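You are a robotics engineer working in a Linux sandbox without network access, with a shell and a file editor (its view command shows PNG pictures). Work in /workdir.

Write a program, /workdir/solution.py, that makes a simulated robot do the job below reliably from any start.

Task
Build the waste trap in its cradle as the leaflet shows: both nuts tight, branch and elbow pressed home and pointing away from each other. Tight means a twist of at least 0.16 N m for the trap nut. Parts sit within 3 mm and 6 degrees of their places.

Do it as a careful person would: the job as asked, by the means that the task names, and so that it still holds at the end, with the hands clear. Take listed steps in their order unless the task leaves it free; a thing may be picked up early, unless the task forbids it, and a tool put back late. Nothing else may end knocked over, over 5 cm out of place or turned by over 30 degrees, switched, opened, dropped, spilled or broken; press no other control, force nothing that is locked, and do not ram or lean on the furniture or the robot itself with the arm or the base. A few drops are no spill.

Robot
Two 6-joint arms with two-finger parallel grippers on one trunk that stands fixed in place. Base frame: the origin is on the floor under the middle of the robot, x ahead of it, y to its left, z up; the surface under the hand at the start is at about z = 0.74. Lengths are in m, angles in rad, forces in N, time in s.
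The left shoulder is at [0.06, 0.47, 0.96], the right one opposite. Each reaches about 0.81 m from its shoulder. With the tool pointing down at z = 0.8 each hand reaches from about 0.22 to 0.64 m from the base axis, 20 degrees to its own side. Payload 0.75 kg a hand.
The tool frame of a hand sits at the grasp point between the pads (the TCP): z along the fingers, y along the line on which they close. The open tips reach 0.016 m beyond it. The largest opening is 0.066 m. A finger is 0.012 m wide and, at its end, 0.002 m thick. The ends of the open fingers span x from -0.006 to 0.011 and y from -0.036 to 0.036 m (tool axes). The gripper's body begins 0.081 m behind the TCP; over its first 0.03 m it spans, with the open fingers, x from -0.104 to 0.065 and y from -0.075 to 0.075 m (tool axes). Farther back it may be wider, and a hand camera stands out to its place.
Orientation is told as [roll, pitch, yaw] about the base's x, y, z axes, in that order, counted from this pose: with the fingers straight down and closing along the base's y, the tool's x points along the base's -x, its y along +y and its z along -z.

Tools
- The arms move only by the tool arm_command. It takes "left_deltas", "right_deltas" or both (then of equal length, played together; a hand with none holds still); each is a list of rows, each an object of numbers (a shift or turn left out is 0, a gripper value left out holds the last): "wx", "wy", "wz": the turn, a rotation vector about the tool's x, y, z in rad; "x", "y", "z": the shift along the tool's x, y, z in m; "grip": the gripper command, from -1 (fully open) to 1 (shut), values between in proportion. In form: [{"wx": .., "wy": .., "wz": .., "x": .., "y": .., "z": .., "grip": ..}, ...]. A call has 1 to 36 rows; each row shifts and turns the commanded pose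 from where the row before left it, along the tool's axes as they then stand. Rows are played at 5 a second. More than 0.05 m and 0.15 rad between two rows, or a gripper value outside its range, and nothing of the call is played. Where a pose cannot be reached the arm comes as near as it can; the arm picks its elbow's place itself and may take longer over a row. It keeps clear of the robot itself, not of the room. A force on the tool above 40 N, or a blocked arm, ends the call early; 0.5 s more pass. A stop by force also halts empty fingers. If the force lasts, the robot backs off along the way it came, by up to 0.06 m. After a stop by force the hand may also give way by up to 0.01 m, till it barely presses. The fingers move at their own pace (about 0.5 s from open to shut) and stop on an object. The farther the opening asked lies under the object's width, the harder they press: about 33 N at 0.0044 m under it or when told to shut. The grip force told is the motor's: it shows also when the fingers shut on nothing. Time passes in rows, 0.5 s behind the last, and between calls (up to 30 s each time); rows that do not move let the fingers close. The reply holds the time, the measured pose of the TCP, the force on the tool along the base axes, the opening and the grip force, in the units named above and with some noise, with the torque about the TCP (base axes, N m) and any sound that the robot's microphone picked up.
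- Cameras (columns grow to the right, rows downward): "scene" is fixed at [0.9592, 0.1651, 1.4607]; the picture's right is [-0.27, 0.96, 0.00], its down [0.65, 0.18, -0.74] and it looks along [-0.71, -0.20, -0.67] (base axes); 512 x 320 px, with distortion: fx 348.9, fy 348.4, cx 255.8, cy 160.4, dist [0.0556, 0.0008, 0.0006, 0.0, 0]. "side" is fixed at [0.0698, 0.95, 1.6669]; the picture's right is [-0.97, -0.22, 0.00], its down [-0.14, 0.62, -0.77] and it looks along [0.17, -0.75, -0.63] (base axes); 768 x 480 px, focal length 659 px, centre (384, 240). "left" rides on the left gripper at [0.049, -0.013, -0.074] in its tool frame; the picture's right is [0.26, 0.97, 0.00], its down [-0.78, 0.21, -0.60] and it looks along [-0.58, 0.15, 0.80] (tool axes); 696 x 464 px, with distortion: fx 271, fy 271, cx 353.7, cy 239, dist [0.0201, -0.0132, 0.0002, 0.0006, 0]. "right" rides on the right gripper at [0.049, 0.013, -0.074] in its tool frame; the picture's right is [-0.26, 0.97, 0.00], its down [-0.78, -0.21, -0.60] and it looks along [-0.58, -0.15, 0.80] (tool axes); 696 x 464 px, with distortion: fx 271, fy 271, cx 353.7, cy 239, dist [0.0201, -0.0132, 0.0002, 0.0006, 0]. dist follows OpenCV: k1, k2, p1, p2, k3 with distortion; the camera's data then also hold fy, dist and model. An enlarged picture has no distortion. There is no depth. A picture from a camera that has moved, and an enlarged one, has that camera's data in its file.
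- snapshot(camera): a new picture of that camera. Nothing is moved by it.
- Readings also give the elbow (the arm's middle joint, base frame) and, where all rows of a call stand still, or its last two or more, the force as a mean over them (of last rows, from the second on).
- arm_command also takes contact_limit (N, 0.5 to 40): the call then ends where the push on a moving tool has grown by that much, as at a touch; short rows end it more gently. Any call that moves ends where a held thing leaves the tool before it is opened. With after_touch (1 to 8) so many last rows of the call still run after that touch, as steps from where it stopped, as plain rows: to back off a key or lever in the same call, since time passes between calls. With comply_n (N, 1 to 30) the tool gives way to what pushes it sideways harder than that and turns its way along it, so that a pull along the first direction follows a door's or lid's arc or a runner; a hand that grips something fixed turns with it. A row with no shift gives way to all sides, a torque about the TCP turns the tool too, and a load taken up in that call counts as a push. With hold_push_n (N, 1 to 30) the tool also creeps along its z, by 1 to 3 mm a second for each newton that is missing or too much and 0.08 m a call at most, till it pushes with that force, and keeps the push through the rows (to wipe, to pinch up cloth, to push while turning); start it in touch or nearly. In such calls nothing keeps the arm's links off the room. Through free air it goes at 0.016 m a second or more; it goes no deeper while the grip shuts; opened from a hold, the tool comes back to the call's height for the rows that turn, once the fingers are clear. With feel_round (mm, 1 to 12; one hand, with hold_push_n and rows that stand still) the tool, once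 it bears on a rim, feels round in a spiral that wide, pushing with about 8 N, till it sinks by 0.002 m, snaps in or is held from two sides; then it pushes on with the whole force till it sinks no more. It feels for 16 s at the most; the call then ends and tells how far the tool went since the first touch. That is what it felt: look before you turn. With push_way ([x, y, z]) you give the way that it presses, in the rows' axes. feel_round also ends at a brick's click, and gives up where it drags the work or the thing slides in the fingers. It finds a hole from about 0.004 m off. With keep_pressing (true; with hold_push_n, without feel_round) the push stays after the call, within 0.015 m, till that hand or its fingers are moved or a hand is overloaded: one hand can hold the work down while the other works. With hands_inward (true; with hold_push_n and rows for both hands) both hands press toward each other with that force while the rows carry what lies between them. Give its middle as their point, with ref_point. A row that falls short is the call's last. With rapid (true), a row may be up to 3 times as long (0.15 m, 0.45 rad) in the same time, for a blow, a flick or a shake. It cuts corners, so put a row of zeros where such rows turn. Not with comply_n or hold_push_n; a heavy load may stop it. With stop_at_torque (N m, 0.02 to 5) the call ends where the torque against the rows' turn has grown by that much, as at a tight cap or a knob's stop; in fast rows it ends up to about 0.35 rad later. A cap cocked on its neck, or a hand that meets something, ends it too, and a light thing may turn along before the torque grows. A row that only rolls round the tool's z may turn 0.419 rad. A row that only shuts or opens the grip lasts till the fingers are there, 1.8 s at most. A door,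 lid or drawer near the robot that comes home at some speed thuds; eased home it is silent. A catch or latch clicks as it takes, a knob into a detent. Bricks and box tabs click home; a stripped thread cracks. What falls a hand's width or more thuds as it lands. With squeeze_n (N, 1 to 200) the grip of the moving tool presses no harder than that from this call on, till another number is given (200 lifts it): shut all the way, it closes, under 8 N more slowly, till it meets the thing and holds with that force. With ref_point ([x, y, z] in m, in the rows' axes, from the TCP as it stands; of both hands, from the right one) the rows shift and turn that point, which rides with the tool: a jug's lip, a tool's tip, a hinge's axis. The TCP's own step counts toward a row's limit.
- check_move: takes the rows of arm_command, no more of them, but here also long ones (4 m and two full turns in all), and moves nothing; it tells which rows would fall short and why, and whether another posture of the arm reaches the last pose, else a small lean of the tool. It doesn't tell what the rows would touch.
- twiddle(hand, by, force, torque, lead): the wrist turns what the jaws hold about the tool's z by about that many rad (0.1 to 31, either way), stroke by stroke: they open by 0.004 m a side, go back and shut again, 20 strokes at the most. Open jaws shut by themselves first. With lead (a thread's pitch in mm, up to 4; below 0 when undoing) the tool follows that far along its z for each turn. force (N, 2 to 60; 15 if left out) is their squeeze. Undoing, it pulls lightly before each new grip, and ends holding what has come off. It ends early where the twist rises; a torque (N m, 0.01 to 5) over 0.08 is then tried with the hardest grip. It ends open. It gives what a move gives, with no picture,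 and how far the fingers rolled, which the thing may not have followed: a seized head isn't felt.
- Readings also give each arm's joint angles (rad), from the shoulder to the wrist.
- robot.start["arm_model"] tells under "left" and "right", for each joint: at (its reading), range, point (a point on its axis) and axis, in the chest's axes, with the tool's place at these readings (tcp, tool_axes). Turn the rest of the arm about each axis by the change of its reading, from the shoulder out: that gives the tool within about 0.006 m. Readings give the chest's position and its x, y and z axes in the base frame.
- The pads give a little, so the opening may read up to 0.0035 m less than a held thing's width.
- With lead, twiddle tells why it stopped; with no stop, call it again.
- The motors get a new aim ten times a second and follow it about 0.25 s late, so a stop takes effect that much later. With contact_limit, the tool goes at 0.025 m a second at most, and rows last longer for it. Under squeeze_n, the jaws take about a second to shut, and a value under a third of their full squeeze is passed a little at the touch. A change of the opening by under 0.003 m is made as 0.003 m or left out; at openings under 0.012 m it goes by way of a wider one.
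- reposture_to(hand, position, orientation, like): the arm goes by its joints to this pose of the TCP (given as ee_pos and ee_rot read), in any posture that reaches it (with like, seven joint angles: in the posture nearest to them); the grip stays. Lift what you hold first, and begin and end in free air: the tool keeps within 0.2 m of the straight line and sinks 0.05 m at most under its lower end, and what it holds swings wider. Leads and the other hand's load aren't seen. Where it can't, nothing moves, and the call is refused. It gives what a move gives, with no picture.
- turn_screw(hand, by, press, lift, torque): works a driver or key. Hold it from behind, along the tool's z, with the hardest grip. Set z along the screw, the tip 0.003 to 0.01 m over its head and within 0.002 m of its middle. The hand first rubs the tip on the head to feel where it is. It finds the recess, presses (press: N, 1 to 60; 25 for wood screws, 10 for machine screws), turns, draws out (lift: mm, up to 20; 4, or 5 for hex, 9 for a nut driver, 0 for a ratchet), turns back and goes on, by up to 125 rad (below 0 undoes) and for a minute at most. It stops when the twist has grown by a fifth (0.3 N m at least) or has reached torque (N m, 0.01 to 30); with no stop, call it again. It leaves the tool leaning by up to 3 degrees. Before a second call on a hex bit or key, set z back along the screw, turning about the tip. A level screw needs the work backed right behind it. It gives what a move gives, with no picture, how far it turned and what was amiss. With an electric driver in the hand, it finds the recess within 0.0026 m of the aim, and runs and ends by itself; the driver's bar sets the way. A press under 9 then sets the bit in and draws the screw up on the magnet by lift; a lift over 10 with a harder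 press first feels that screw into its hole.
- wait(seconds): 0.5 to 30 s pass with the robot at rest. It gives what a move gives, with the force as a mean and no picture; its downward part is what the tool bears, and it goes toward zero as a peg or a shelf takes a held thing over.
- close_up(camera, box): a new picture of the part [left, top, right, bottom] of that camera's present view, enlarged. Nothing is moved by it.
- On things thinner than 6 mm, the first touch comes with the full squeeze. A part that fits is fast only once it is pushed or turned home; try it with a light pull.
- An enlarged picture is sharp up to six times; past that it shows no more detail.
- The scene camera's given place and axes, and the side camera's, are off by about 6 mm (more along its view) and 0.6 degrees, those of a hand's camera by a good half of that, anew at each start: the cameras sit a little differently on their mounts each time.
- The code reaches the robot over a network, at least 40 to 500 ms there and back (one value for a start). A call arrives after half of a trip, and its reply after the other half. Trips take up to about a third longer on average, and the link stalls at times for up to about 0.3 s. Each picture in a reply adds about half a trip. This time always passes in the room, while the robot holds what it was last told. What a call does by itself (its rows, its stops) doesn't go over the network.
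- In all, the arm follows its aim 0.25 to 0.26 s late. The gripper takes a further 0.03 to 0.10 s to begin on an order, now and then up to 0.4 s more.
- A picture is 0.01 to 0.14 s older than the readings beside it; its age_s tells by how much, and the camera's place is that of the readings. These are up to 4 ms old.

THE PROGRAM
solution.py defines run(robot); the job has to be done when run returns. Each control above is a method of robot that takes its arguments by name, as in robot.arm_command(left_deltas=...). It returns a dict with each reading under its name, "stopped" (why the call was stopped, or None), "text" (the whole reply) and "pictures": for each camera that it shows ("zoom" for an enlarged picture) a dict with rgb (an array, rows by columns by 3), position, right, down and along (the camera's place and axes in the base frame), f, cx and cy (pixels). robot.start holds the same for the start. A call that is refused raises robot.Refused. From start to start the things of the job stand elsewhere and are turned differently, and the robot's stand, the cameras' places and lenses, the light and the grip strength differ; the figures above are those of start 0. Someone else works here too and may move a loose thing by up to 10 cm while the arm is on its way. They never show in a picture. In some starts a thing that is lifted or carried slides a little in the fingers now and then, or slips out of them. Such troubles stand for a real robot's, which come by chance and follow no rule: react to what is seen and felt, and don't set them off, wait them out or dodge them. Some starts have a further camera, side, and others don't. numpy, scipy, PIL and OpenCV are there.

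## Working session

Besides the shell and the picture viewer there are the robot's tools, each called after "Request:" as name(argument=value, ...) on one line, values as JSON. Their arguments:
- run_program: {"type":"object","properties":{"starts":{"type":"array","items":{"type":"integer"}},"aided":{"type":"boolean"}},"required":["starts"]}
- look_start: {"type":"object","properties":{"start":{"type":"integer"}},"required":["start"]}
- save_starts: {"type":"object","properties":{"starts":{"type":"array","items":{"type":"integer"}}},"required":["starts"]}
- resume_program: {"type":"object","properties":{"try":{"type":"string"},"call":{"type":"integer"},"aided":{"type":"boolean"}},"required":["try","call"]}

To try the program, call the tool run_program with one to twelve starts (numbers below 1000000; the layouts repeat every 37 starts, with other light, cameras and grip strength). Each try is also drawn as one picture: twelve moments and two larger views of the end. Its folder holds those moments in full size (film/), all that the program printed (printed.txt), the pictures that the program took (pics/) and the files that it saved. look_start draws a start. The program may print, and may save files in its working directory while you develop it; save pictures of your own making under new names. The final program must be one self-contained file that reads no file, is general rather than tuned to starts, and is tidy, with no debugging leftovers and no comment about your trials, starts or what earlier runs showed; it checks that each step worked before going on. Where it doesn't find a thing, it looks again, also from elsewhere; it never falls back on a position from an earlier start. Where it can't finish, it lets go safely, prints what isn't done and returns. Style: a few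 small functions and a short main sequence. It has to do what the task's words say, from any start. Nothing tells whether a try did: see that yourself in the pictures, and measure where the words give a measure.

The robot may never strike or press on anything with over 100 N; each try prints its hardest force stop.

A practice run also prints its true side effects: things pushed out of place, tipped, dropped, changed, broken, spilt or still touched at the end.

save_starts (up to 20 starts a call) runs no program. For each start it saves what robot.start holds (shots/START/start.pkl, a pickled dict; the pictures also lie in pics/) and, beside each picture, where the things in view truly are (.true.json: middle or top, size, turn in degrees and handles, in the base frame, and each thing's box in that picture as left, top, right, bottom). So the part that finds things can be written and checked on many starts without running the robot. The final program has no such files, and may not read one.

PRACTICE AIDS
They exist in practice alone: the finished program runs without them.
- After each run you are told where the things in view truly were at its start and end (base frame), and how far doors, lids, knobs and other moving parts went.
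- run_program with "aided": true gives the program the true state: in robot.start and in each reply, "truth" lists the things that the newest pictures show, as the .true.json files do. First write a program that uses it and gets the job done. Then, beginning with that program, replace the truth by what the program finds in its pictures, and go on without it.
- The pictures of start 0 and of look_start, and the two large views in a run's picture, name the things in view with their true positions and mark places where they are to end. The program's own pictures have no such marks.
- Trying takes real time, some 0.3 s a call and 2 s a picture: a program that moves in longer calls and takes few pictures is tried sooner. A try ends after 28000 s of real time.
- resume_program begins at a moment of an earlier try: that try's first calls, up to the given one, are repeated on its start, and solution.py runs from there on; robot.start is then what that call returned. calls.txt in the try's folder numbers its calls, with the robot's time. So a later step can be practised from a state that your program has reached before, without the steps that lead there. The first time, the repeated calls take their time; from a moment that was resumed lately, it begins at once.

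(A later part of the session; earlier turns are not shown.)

```bash
cd /workdir; ls; ls src dev; wc -l src/*; cat dev/build.sh dev/final.sh
```

```text
dev
pics
runs
shots
solution.py
src
start0
dev:
an1.py
an2.py
an3.py
an4.py
an5.py
autofit.py
br1.py
br2.py
br3.py
build.sh
final.sh
fitshape.py
g.py
glob0.py
lg.sh
lib0.py
lint.py
lowlog.py
lowstat.py
lowstat2.py
mark.py
mont.py
nutlog.py
off.py
offplan.py
plot.py
pose2_bend.pkl
pose2_branch.pkl
pose2_elbow.pkl
pose2_nut.pkl
pose2_pipe.pkl
pose2_washer.pkl
pose_branch.pkl
pose_elbow.pkl
rec.py
shp0.py
spig.py
src_044
src_045
src_045pre
t_base.py
t_blind.py
t_blind2.py
t_drop.py
t_fing.py
t_flip.py
t_hard.py
t_id.py
t_leaf.py
t_leaf2.py
t_leaf3.py
t_leaf4.py
t_p.py
t_pinch.py
t_roll.py
t_v.py
vis0.py
vw.py
x1.py
x10.py
x11.py
x12.py
x13.py
x14.py
x15.py
x16.py
x17.py
x18.py
x2.py
x3.py
x4.py
x5.py
x6.py
x7.py
x8.py
x9.py
x_grip.py
xlib.py

src:
00_geometry.py
10_shapes.py
20_vision.py
30_kinematics.py
40_arm.py
50_bench.py
60_finding.py
70_planning.py
80_handling.py
90_main.py
   89 src/00_geometry.py
  140 src/10_shapes.py
  206 src/20_vision.py
   56 src/30_kinematics.py
  205 src/40_arm.py
  124 src/50_bench.py
  251 src/60_finding.py
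  172 src/70_planning.py
  409 src/80_handling.py
   56 src/90_main.py
 1708 total
#!/bin/bash
cd /workdir; cat src/*.py "$@" > solution.py
#!/bin/bash
# builds the final (stripped) program into $1 (default solution.py)
cd /workdir; out=${1:-solution.py}
python3 - "$out" <<'PY'
import sys,glob,re
text=''
for f in sorted(glob.glob('/workdir/src/*.py')):
    part=''.join(l for l in open(f) if not l.rstrip().endswith('#D')).strip('\n')
    text+=part+'\n\n\n'
text=text.rstrip('\n')+'\n'
compile(text,'solution','exec')
open(sys.argv[1],'w').write(text)
for i,l in enumerate(text.split('\n'),1):
    if len(l)>120: print('long',i,len(l),l.strip()[:70])
print(text.count('\n'),'lines')
PY
```

```bash
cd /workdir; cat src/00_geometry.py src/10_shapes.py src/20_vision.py
```

```text
"""Builds the waste trap: pipes, washers, nuts, appliance branch and outlet elbow.

Every part is a dimensioned model that is fitted to the edges in the hand cameras' pictures.
A part is found, gripped in a way that also suits its seat, guided onto the seat by sight,
pushed or screwed home, and then looked at again before the next step begins.
"""
import collections
import contextlib
import functools
import itertools

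import cv2
import numpy as np
from numpy.linalg import inv, norm
from scipy import ndimage
from scipy.optimize import least_squares
from scipy.spatial.transform import Rotation

MM = 1e-3
DEG = np.pi / 180
X, Y, Z = np.eye(3)


class Trouble(Exception):
    """A step did not work out."""


# ---------------------------------------------------------------- geometry (poses are 4 x 4)

def unit(v):
    v = np.asarray(v, float)
    return v / (norm(v, axis=-1, keepdims=True) + 1e-12)


def pose(R=np.eye(3), p=(0, 0, 0)):
    R, p = np.asarray(R, float), np.asarray(p, float)
    T = np.zeros(np.broadcast_shapes(R.shape[:-2], p.shape[:-1]) + (4, 4))
    T[..., :3, :3], T[..., :3, 3], T[..., 3, 3] = R, p, 1
    return T


def shift(p):
    return pose(p=p)


def turn(axis, angle):
    """Pose turned about an axis through the origin; the angle may be an array."""
    K = np.cross(np.eye(3), unit(axis))
    angle = np.asarray(angle, float)[..., None, None]
    return pose(np.eye(3) + np.sin(angle) * K + (1 - np.cos(angle)) * K @ K)


def spin(vector):
    return turn(vector, norm(vector))


def apply(T, points):
    points = np.asarray(points, float)
    origin = T[..., :3, 3] if points.ndim == 1 else T[..., None, :3, 3]
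    return points @ np.swapaxes(T[..., :3, :3], -1, -2) + origin


def rotvec(T):
    return Rotation.from_matrix(T[..., :3, :3]).as_rotvec()


def about(point, T):
    """The turn T, made about a point instead of the origin."""
    return shift(point) @ T @ shift(-np.asarray(point))


def swing(a, b):
    """The smallest turn that takes direction a to direction b."""
    axis = np.cross(a, b)
    return turn(axis if norm(axis) > 1e-9 else np.cross(a, [.6, .8, .1]), angle_between(a, b))


def angle_between(a, b):
    return np.arctan2(norm(np.cross(a, b), axis=-1), (np.asarray(a) * b).sum(-1))


def wrap(angle):
    return (angle + np.pi) % (2 * np.pi) - np.pi


def box_distance(points, low, high):
    d = np.maximum(np.subtract(low, points), points - np.asarray(high))
    return norm(np.maximum(d, 0), axis=-1) + np.minimum(d.max(-1), 0)

# ---------------------------------------------------------------- shapes

class Shape:
    """A solid made of lathed pieces: (profile of (radius, height), origin, axis, with rims?), in mm."""

    def __init__(self, *pieces):
        self.pieces = pieces
        rims, bands = [], []
        for profile, origin, axis, with_rims in pieces:
            T, corners = shift(np.multiply(origin, MM)) @ swing(Z, axis), np.multiply(profile, MM)
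            sides = np.roll(corners, -1, 0) - corners
            normals = unit(sides[:, ::-1] * [1, -1])
            for (r, h), side, before, normal in zip(corners, sides, np.roll(normals, 1, 0), normals):
                if with_rims and r > 0 and before[0] * normal[1] - before[1] * normal[0] > .45:
                    out = (T @ turn(Z, np.linspace(0, 2 * np.pi, int(np.pi * r / MM), endpoint=False)))[:, :3, 0]
                    n = unit(before + normal)
                    rims.append(np.c_[apply(T, h * Z) + r * out, np.cross(axis, out), n[0] * out + n[1] * T[:3, 2]])
                count = round(norm(side) / (2 * MM)) if normal[0] > .8 else 0
                for part in (np.arange(count) + .5) / max(count, 1):
                    bands.append(np.r_[apply(T, (h + part * side[1]) * Z), axis, r + part * side[0], normal])
        self.rims, self.bands = np.vstack(rims), np.array(bands)
        spread = self.bands[:, 6:7] * np.sqrt(np.maximum(1 - self.bands[:, 3:6] ** 2, 0))
        extent = np.vstack([self.rims[:, :3], self.bands[:, :3] + spread, self.bands[:, :3] - spread])
        self.low, self.high = extent.min(0) - 4 * MM, extent.max(0) + 4 * MM
        self.middle, self.radius = (self.low + self.high) / 2, norm(self.high - self.low) / 2

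    def solid(self):
        """Occupancy on a grid of millimetres."""
        grid = np.stack(np.meshgrid(*map(np.arange, self.low / MM, self.high / MM), indexing="ij"), -1)
        solid = np.zeros(grid.shape[:3], bool)
        for profile, origin, axis, _ in self.pieces:
            section = cv2.fillPoly(np.zeros((1000, 200), np.uint8), [np.int32(np.add(profile, [0, 100]) * 4)], 1)
            h = (grid - origin) @ np.asarray(axis, float)
            r = np.sqrt(np.maximum(((grid - origin) ** 2).sum(-1) - h * h, 0))
            solid |= section[np.int32(4 * h + 400.5).clip(0, 999), np.int32(4 * r + .5).clip(0, 199)] > 0
        return solid

    def field(self):
        return (ndimage.distance_transform_edt(~self.solid) - ndimage.distance_transform_edt(self.solid)) * MM

    def skin(self):
        """Points spread over the surface."""
        cells = np.argwhere(self.solid & ~ndimage.binary_erosion(self.solid))
        return self.low + MM * cells[np.unique(cells // 5, axis=0, return_index=True)[1]]

    def cell(self, points):
        index = np.clip(np.int32((points - self.low) / MM + .5), 0, np.subtract(self.solid.shape, 1))
        return index[..., 0], index[..., 1], index[..., 2]

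    def distance(self, points):
        return self.field[self.cell(points)] + np.maximum(box_distance(points, self.low, self.high), 0)

    def hides(self, points, eye):
        """Whether the solid lies between the points and the eye."""
        way = unit(eye - points)
        first = np.maximum(((self.middle - points) * way).sum(1) - self.radius, 0)
        steps = first[:, None, None] + np.arange(0, 2 * self.radius, 1.5 * MM)[:, None]
        return self.solid[self.cell(points[:, None] + steps * way[:, None])].any(1)

    def edges(self, eye):
        """Points, tangents and normals along the rims and outlines that can be seen from the eye."""
        centre, axis, r, out, up = np.split(self.bands, [3, 6, 7, 8], axis=1)
        h = ((eye - centre) * axis).sum(1, keepdims=True)
        across = eye - centre - h * axis
        cos = (r * out - h * up) / (out * norm(across, axis=1, keepdims=True) + 1e-9)
        edges = [self.rims]
        for side in (1, -1):
            e = cos * unit(across) + side * np.sqrt(np.maximum(1 - cos * cos, 0)) * np.cross(axis, unit(across))
            edges.append(np.c_[centre + r * e, out * axis - up * e, out * e + up * axis][np.abs(cos[:, 0]) < .97])
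        edges = np.vstack(edges)
        return edges[~self.hides(edges[:, :3] + 1.1 * MM * edges[:, 6:], eye)]


def lathe(profile, origin=(0, 0, 0), axis=Z, with_rims=True):
    return profile, origin, axis, with_rims


def pipe_shape(length):
    return Shape(lathe([(16.8, 0), (19.2, 0), (20, 1), (20, length - 1), (19.2, length), (16.8, length)]))


def elbow_shape():
    disc = [(0, -2.8), (22.2, -2.8), (22.2, 2.8), (0, 2.8)]
    bow = [lathe(disc, (26.2 * (1 - np.cos(a)), 0, 20 + 26.2 * np.sin(a)), (np.sin(a), 0, np.cos(a)), False)
           for a in (np.arange(12) + .5) * np.pi / 24]
    outlet = lathe([(21.3, 26.2), (24.1, 26.2), (24.1, 44.2), (21.3, 44.2)], (0, 0, 46.2), X)
    return Shape(lathe(SOCKET + [(21.3, 20.1)]), outlet, *bow)


def spigot_shape():
    barbs = [corner for h in (43.8, 51.5, 59.3) for corner in ((7.8, h - 2.5), (8.8, h))]
    place = (0, 0, 23.2), (np.cos(30 * DEG), 0, .5)
    return Shape(lathe([(0, 27), (9.7, 27), *barbs, (7.2, 63), (0, 63)], *place, False),
                 lathe([(5, 61), (6.8, 61), (6.8, 64.3), (5, 64.3)], *place))


SOCKET = [(21.3, 0), (24.1, 0), (24.1, 2.2), (25.15, 3), (25.15, 8), (24.1, 9), (24.1, 20.1)]
MOUTH = [(21.05, 0), (21.05, -30), (17.2, -30), (17.2, -36), (0, -36), (0, -38), (27, -38), (27, -30), (23.45, -30),
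         (23.45, 0)]
BEND = Shape(lathe(MOUTH, (0, 45, 0)), lathe(MOUTH, (0, -45, 0)))
LONG_PIPE, SHORT_PIPE = pipe_shape(105), pipe_shape(72)
WASHER = Shape(lathe([(21, 0), (24, 0), (24, 7), (21, 7), (20.4, 6), (20.4, 1)]))
NUT = Shape(lathe([(24.7, 0), (27.6, 0), (27.6, 23), (21.3, 23), (20.35, 21.8), (20.35, 19.5), (24.7, 19.5)]))
BARREL = Shape(lathe(SOCKET + [(22.9, 20.1), (22.9, 52.8), (26, 52.8), (26, 63), (25, 64), (19.8, 64), (18.8, 63),
                               (18.8, 22), (21.3, 22)]))
SPIGOT = spigot_shape()
BRANCH = Shape(*BARREL.pieces, *SPIGOT.pieces)
ELBOW = elbow_shape()
ENDS_SWAPPED = about([.0262, 0, .02], turn([-1, 0, 1], np.pi))


class Thing:
    """A shape at a pose."""

    def __init__(self, shape, at):
        self.shape, self.at = shape, at

    @property
    def middle(self):
        return apply(self.at, self.shape.middle)

    @property
    def skin(self):
        return apply(self.at, self.shape.skin)

    def distance(self, points):
        return self.shape.distance(apply(inv(self.at), points))


@functools.lru_cache(4)
def joined(first, *others):
    """The shape of a thing together with others that are fixed to it."""
    frames = [(thing.shape, inv(first.at) @ thing.at) for thing in (first, *others)]
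    return Shape(*[(profile, apply(T, np.multiply(origin, MM)) / MM, T[:3, :3] @ axis, with_rims)
                   for shape, T in frames for profile, origin, axis, with_rims in shape.pieces])


# ---------------------------------------------------------------- fitting shapes to pictures

# How far from their expected places edges are sought in the rounds of a fit, in mm.
FINE, ROUGH = (2.5, 1.6, 1, .6, .4), (4, 2.5, 1.6, 1, .6, .4)


def blueness(rgb):
    _, g, b = cv2.split(cv2.GaussianBlur(np.float32(rgb), (0, 0), 1.2))
    return np.log((b + 3) / (g + 3))


class View:
    """A picture without distortion, taken from the camera pose `at`; `tint` is the board's blueness."""

    def __init__(self, picture, at, blind=(), tint=-1):
        self.rgb, self.at, self.eye, self.tint = picture["rgb"], at, at[:3, 3], tint
        self.f, self.centre = picture["f"], np.array([picture["cx"], picture["cy"]]) - .5
        self.free = np.ones(self.rgb.shape[:2], np.uint8)
        for points in blind:
            cv2.fillConvexPoly(self.free, self.hull(points), 0)
        self.free[:4] = self.free[-4:] = self.free[:, :4] = self.free[:, -4:] = 0

    def contrast(self):
        """Squared relative gradient with its angle doubled, so that both signs of an edge agree."""
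        r, g, b = cv2.split(cv2.GaussianBlur(np.float32(self.rgb), (0, 0), 1.2))
        layers = np.dstack([(r + g + b) / 3, 1.2 * (b - g), 1.2 * (g - r)])
        light = cv2.GaussianBlur(cv2.dilate(layers[..., 0], np.ones((11, 11))), (0, 0), 2) + 10
        slope = (cv2.Sobel(layers, -1, 1, 0) + 1j * cv2.Sobel(layers, -1, 0, 1)) / 8
        doubled = (slope * slope).sum(2) / light ** 2
        return cv2.GaussianBlur(np.float32(np.dstack([doubled.real, doubled.imag])), (0, 0), .8)

    def paleness(self):
        """About 0 on the board, 0.8 on white and grey things, and well over 1 on blue ones."""
        return (1 - blueness(self.rgb) / self.tint) * self.free

    def pale(self):
        light = cv2.GaussianBlur(self.rgb.max(2), (0, 0), 1.2)
        return (self.paleness > .45) & (light > .27 * np.percentile(light, 90))

    def red(self):
        r, g, _ = cv2.split(cv2.GaussianBlur(np.float32(self.rgb), (0, 0), 1.2))
        return np.uint8((r - g) / (r + g + 12) > .36) & self.free

    @functools.lru_cache(4)
    def edges(self, red):
        """The contrast, or only that of red things."""
        return self.contrast * cv2.dilate(self.red, np.ones((7, 7)))[..., None] if red else self.contrast

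    def project(self, points):
        local = apply(inv(self.at), points)
        return self.f * local[..., :2] / np.maximum(local[..., 2:], MM) + self.centre

    def hull(self, points):
        return cv2.convexHull(np.int32(self.project(points).clip(-2e4, 2e4)))

    def ray(self, pixels):
        flat = (np.asarray(pixels) - self.centre) / self.f
        return unit(np.concatenate([flat, np.ones_like(flat[..., :1])], -1) @ self.at[:3, :3].T)

    def ground(self, pixels, height):
        """Where the rays through pixels come down to a height."""
        ray = self.ray(pixels)
        return self.eye + ray * ((height - self.eye[2]) / np.minimum(ray[..., 2], -.01))[..., None]

    def cover(self, thing, margin=0):
        """The pixels that a thing takes up."""
        mask, scale = np.zeros_like(self.free), self.scale(thing.middle)
        if scale < self.f / .02:
            for pixel in np.int32(self.project(thing.skin).clip(-999, 2e3)).tolist():
                cv2.circle(mask, pixel, int((2.5 * MM + margin) * scale + .5), 1, -1)
        return mask

    def scale(self, point):
        """Pixels per metre at a point."""
        return self.f / max(apply(inv(self.at), point)[2], MM)

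    def sample(self, image, points):
        u, v = np.moveaxis(np.int32(self.project(points).clip(0, np.subtract(image.shape[1::-1], 1)) + .5), -1, 0)
        return image[v, u]

    def visible(self, thing, others=()):
        """Edge points and tangents of a thing, in its own frame, that nothing hides."""
        edges = thing.shape.edges(apply(inv(thing.at), self.eye))
        edges = edges[self.sample(self.free, apply(thing.at, edges[:, :3])) > 0]
        for other in others:
            lifted = apply(inv(other.at) @ thing.at, edges[:, :3] + 1.1 * MM * edges[:, 6:])
            edges = edges[~other.shape.hides(lifted, apply(inv(other.at), self.eye))]
        return edges[:, :3], edges[:, 3:6]

    def nearest_edges(self, thing, points, tangents, width):
        """Normals in the picture, pixels along them to the nearest edge, and the trust in each."""
        pixels = self.project(apply(thing.at, points))
        normal = unit(self.project(apply(thing.at, points + 1e-4 * tangents)) - pixels)[:, ::-1] * [1, -1]
        steps = np.linspace(-3 * width, 3 * width, max(13, int(6 * width) | 1))
        probes = np.float32(pixels[:, None] + steps[:, None] * normal[:, None])
        doubled = cv2.remap(self.edges(thing.shape is WASHER), probes[..., 0], probes[..., 1], cv2.INTER_LINEAR)
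        nu, nv = normal[:, :1], normal[:, 1:]
        strength = np.sqrt(np.maximum(doubled[..., 0] * (nu * nu - nv * nv) + doubled[..., 1] * 2 * nu * nv, 0))
        a, b, c = strength[:, :-2], strength[:, 1:-1], strength[:, 2:]
        peak = (b >= a) & (b > c)
        offset = peak * (steps[1:-1] + (steps[1] - steps[0]) * .5 * (a - c) / np.minimum(a - 2 * b + c, -1e-9))
        trust = peak * b * b / (b * b + .012 ** 2) * np.exp(-.5 * (offset / width) ** 2)
        best = np.arange(len(points)), trust.argmax(1)
        return normal, offset[best], trust[best]

    def fit(self, thing, others=(), widths=FINE, freedom=(.02, .3)):
        """The thing moved onto the picture's edges, and the share of its edges that were found."""
        shape, T = thing.shape, thing.at
        stiffness = np.diag(np.repeat(freedom, 3) ** -2.)
        for width in np.maximum(np.multiply(widths, MM * self.scale(thing.middle)), 1.2):
            local, tangents = self.visible(Thing(shape, T), others)
            if len(local) < 25:
                return thing, 0.
            for _ in range(3):
                points, middle = apply(T, local), apply(T, shape.middle)
                normal, offset, trust = self.nearest_edges(Thing(shape, T), local, tangents, width)
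                seen = apply(inv(self.at), points)
                slope = np.c_[normal, -(normal * seen[:, :2]).sum(1) / seen[:, 2]] * self.f / seen[:, 2:]
                slope = slope @ self.at[:3, :3].T
                J = np.c_[slope, np.cross(points - middle, slope)]
                weighted = J.T * trust / (2 * width) ** 2
                back = np.r_[thing.middle - middle, rotvec(thing.at @ inv(T))]
                step = np.linalg.solve(weighted @ J + stiffness, weighted @ offset + stiffness @ back)
                T = shift(step[:3]) @ about(middle, spin(step[3:])) @ T
        cells = self.project(points) // (2 * MM * self.scale(middle)) @ [1, 1000]
        _, cell, crowd = np.unique(cells, return_inverse=True, return_counts=True)
        return Thing(shape, T), np.average(trust, weights=1 / crowd[cell])

    def slide(self, thing, span, others=(), spins=(0,)):
        """For turns of the thing about the line of sight: its best place within span, with a score."""
        cell = 1.5 * MM * self.scale(thing.middle)
        field = self.coarse(round(cell, 1), thing.shape is WASHER)
        local, tangents = self.visible(thing, others)
        found, most = [], int(span / (1.5 * MM))
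        for angle in spins if len(local) >= 25 else ():
            T = about(thing.middle, turn(thing.middle - self.eye, angle)) @ thing.at
            pixels = self.project(apply(T, local))
            tu, tv = (self.project(apply(T, local + 1e-4 * tangents)) - pixels).T
            weight = np.hypot(tu, tv) / np.hypot(tu, tv).max()
            cells = np.int32(((pixels + .5) / round(cell, 1)).clip(-30, np.subtract(field.shape[1::-1], 211))) + 120
            low, high = cells.min(0), cells.max(0) + 1
            kernel = np.zeros((*(high - low)[::-1], 2), np.float32)
            doubled = -weight * np.exp(2j * np.arctan2(tv, tu))
            np.add.at(kernel, tuple((cells - low).T[::-1]), np.c_[doubled.real, doubled.imag])
            window = field[low[1] - most:high[1] + most, low[0] - most:high[0] + most]
            _, score, _, place = cv2.minMaxLoc(cv2.matchTemplate(window, kernel, cv2.TM_CCORR))
            moved = shift(self.at[:3, :2] @ np.subtract(place, most) * 1.5 * MM) @ T
            found.append((Thing(thing.shape, moved), score / weight.sum() ** .7))
        return found

    @functools.lru_cache(8)
    def coarse(self, cell, red):
        """Edge directions in cells of so many pixels, with a wide empty border."""
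        size = norm(self.edges(red), axis=2, keepdims=True)
        field = cv2.GaussianBlur(self.edges(red) / (size + .015 ** 2) * self.free[..., None], (0, 0), cell)
        return np.pad(cv2.resize(field, None, fx=1 / cell, fy=1 / cell), ((120, 120), (120, 120), (0, 0)))

    def track(self, thing, others=(), span=.03):
        """Like fit, for a thing whose place is known only within span."""
        best = self.fit(thing, others)
        for depth in (0, -.5, .5) if best[1] < .8 else ():
            moved = Thing(thing.shape, shift(depth * span * unit(thing.middle - self.eye)) @ thing.at)
            for guess, _ in best_of(self.slide(moved, span, others, (0, -.07, .07)), 1):
                best = max(best, self.refine(guess, others), key=lambda result: result[1] - .03 * (result is not best))
        return best

    def refine(self, thing, others=()):
        """Like fit, from a rougher guess."""
        return self.fit(self.fit(thing, others, ROUGH[:3])[0], others)

    def orient(self, thing, others=()):
        """Like fit, but also finds where a branch has its spigot, and which end of an elbow is the socket."""
        if thing.shape is BRANCH:
            barrel = self.fit(Thing(BARREL, thing.at), others)[0]
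            poses, bare = barrel.at @ turn(Z, np.arange(0, 360, 2) * DEG), ~self.pale & (self.cover(barrel) == 0)
            merits = [self.backing(Thing(SPIGOT, at), [barrel, *others], bare) for at in poses]
            merits[0] += 4
            return self.fit(Thing(BRANCH, poses[np.argmax(merits)]), others)
        result = self.fit(thing, others)
        if thing.shape is ELBOW:
            swapped = self.refine(Thing(ELBOW, result[0].at @ ENDS_SWAPPED), others)
            return swapped if swapped[1] > result[1] + .015 else result
        return result

    def backing(self, thing, others, bare):
        """How much speaks for a thing at its very pose: edges found, less those missed or on bare board."""
        points, tangents = self.visible(thing, others)
        if not len(points):
            return 0
        trust = self.nearest_edges(thing, points, tangents, max(MM * self.scale(thing.middle), 1.2))[2]
        inside = apply(thing.at, (points + thing.shape.middle) / 2)
        return (trust - .35 - .5 * self.sample(bare, inside)).sum()

    def share(self, thing, others=()):
        """How much of a thing nothing hides."""
        edges = len(self.visible(thing, others)[0]) / len(thing.shape.edges(apply(inv(thing.at), self.eye)))
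        return min(edges, self.sample(self.free, thing.skin).mean())


def best_of(results, count):
    return sorted(results, key=lambda result: -result[1])[:count]
```

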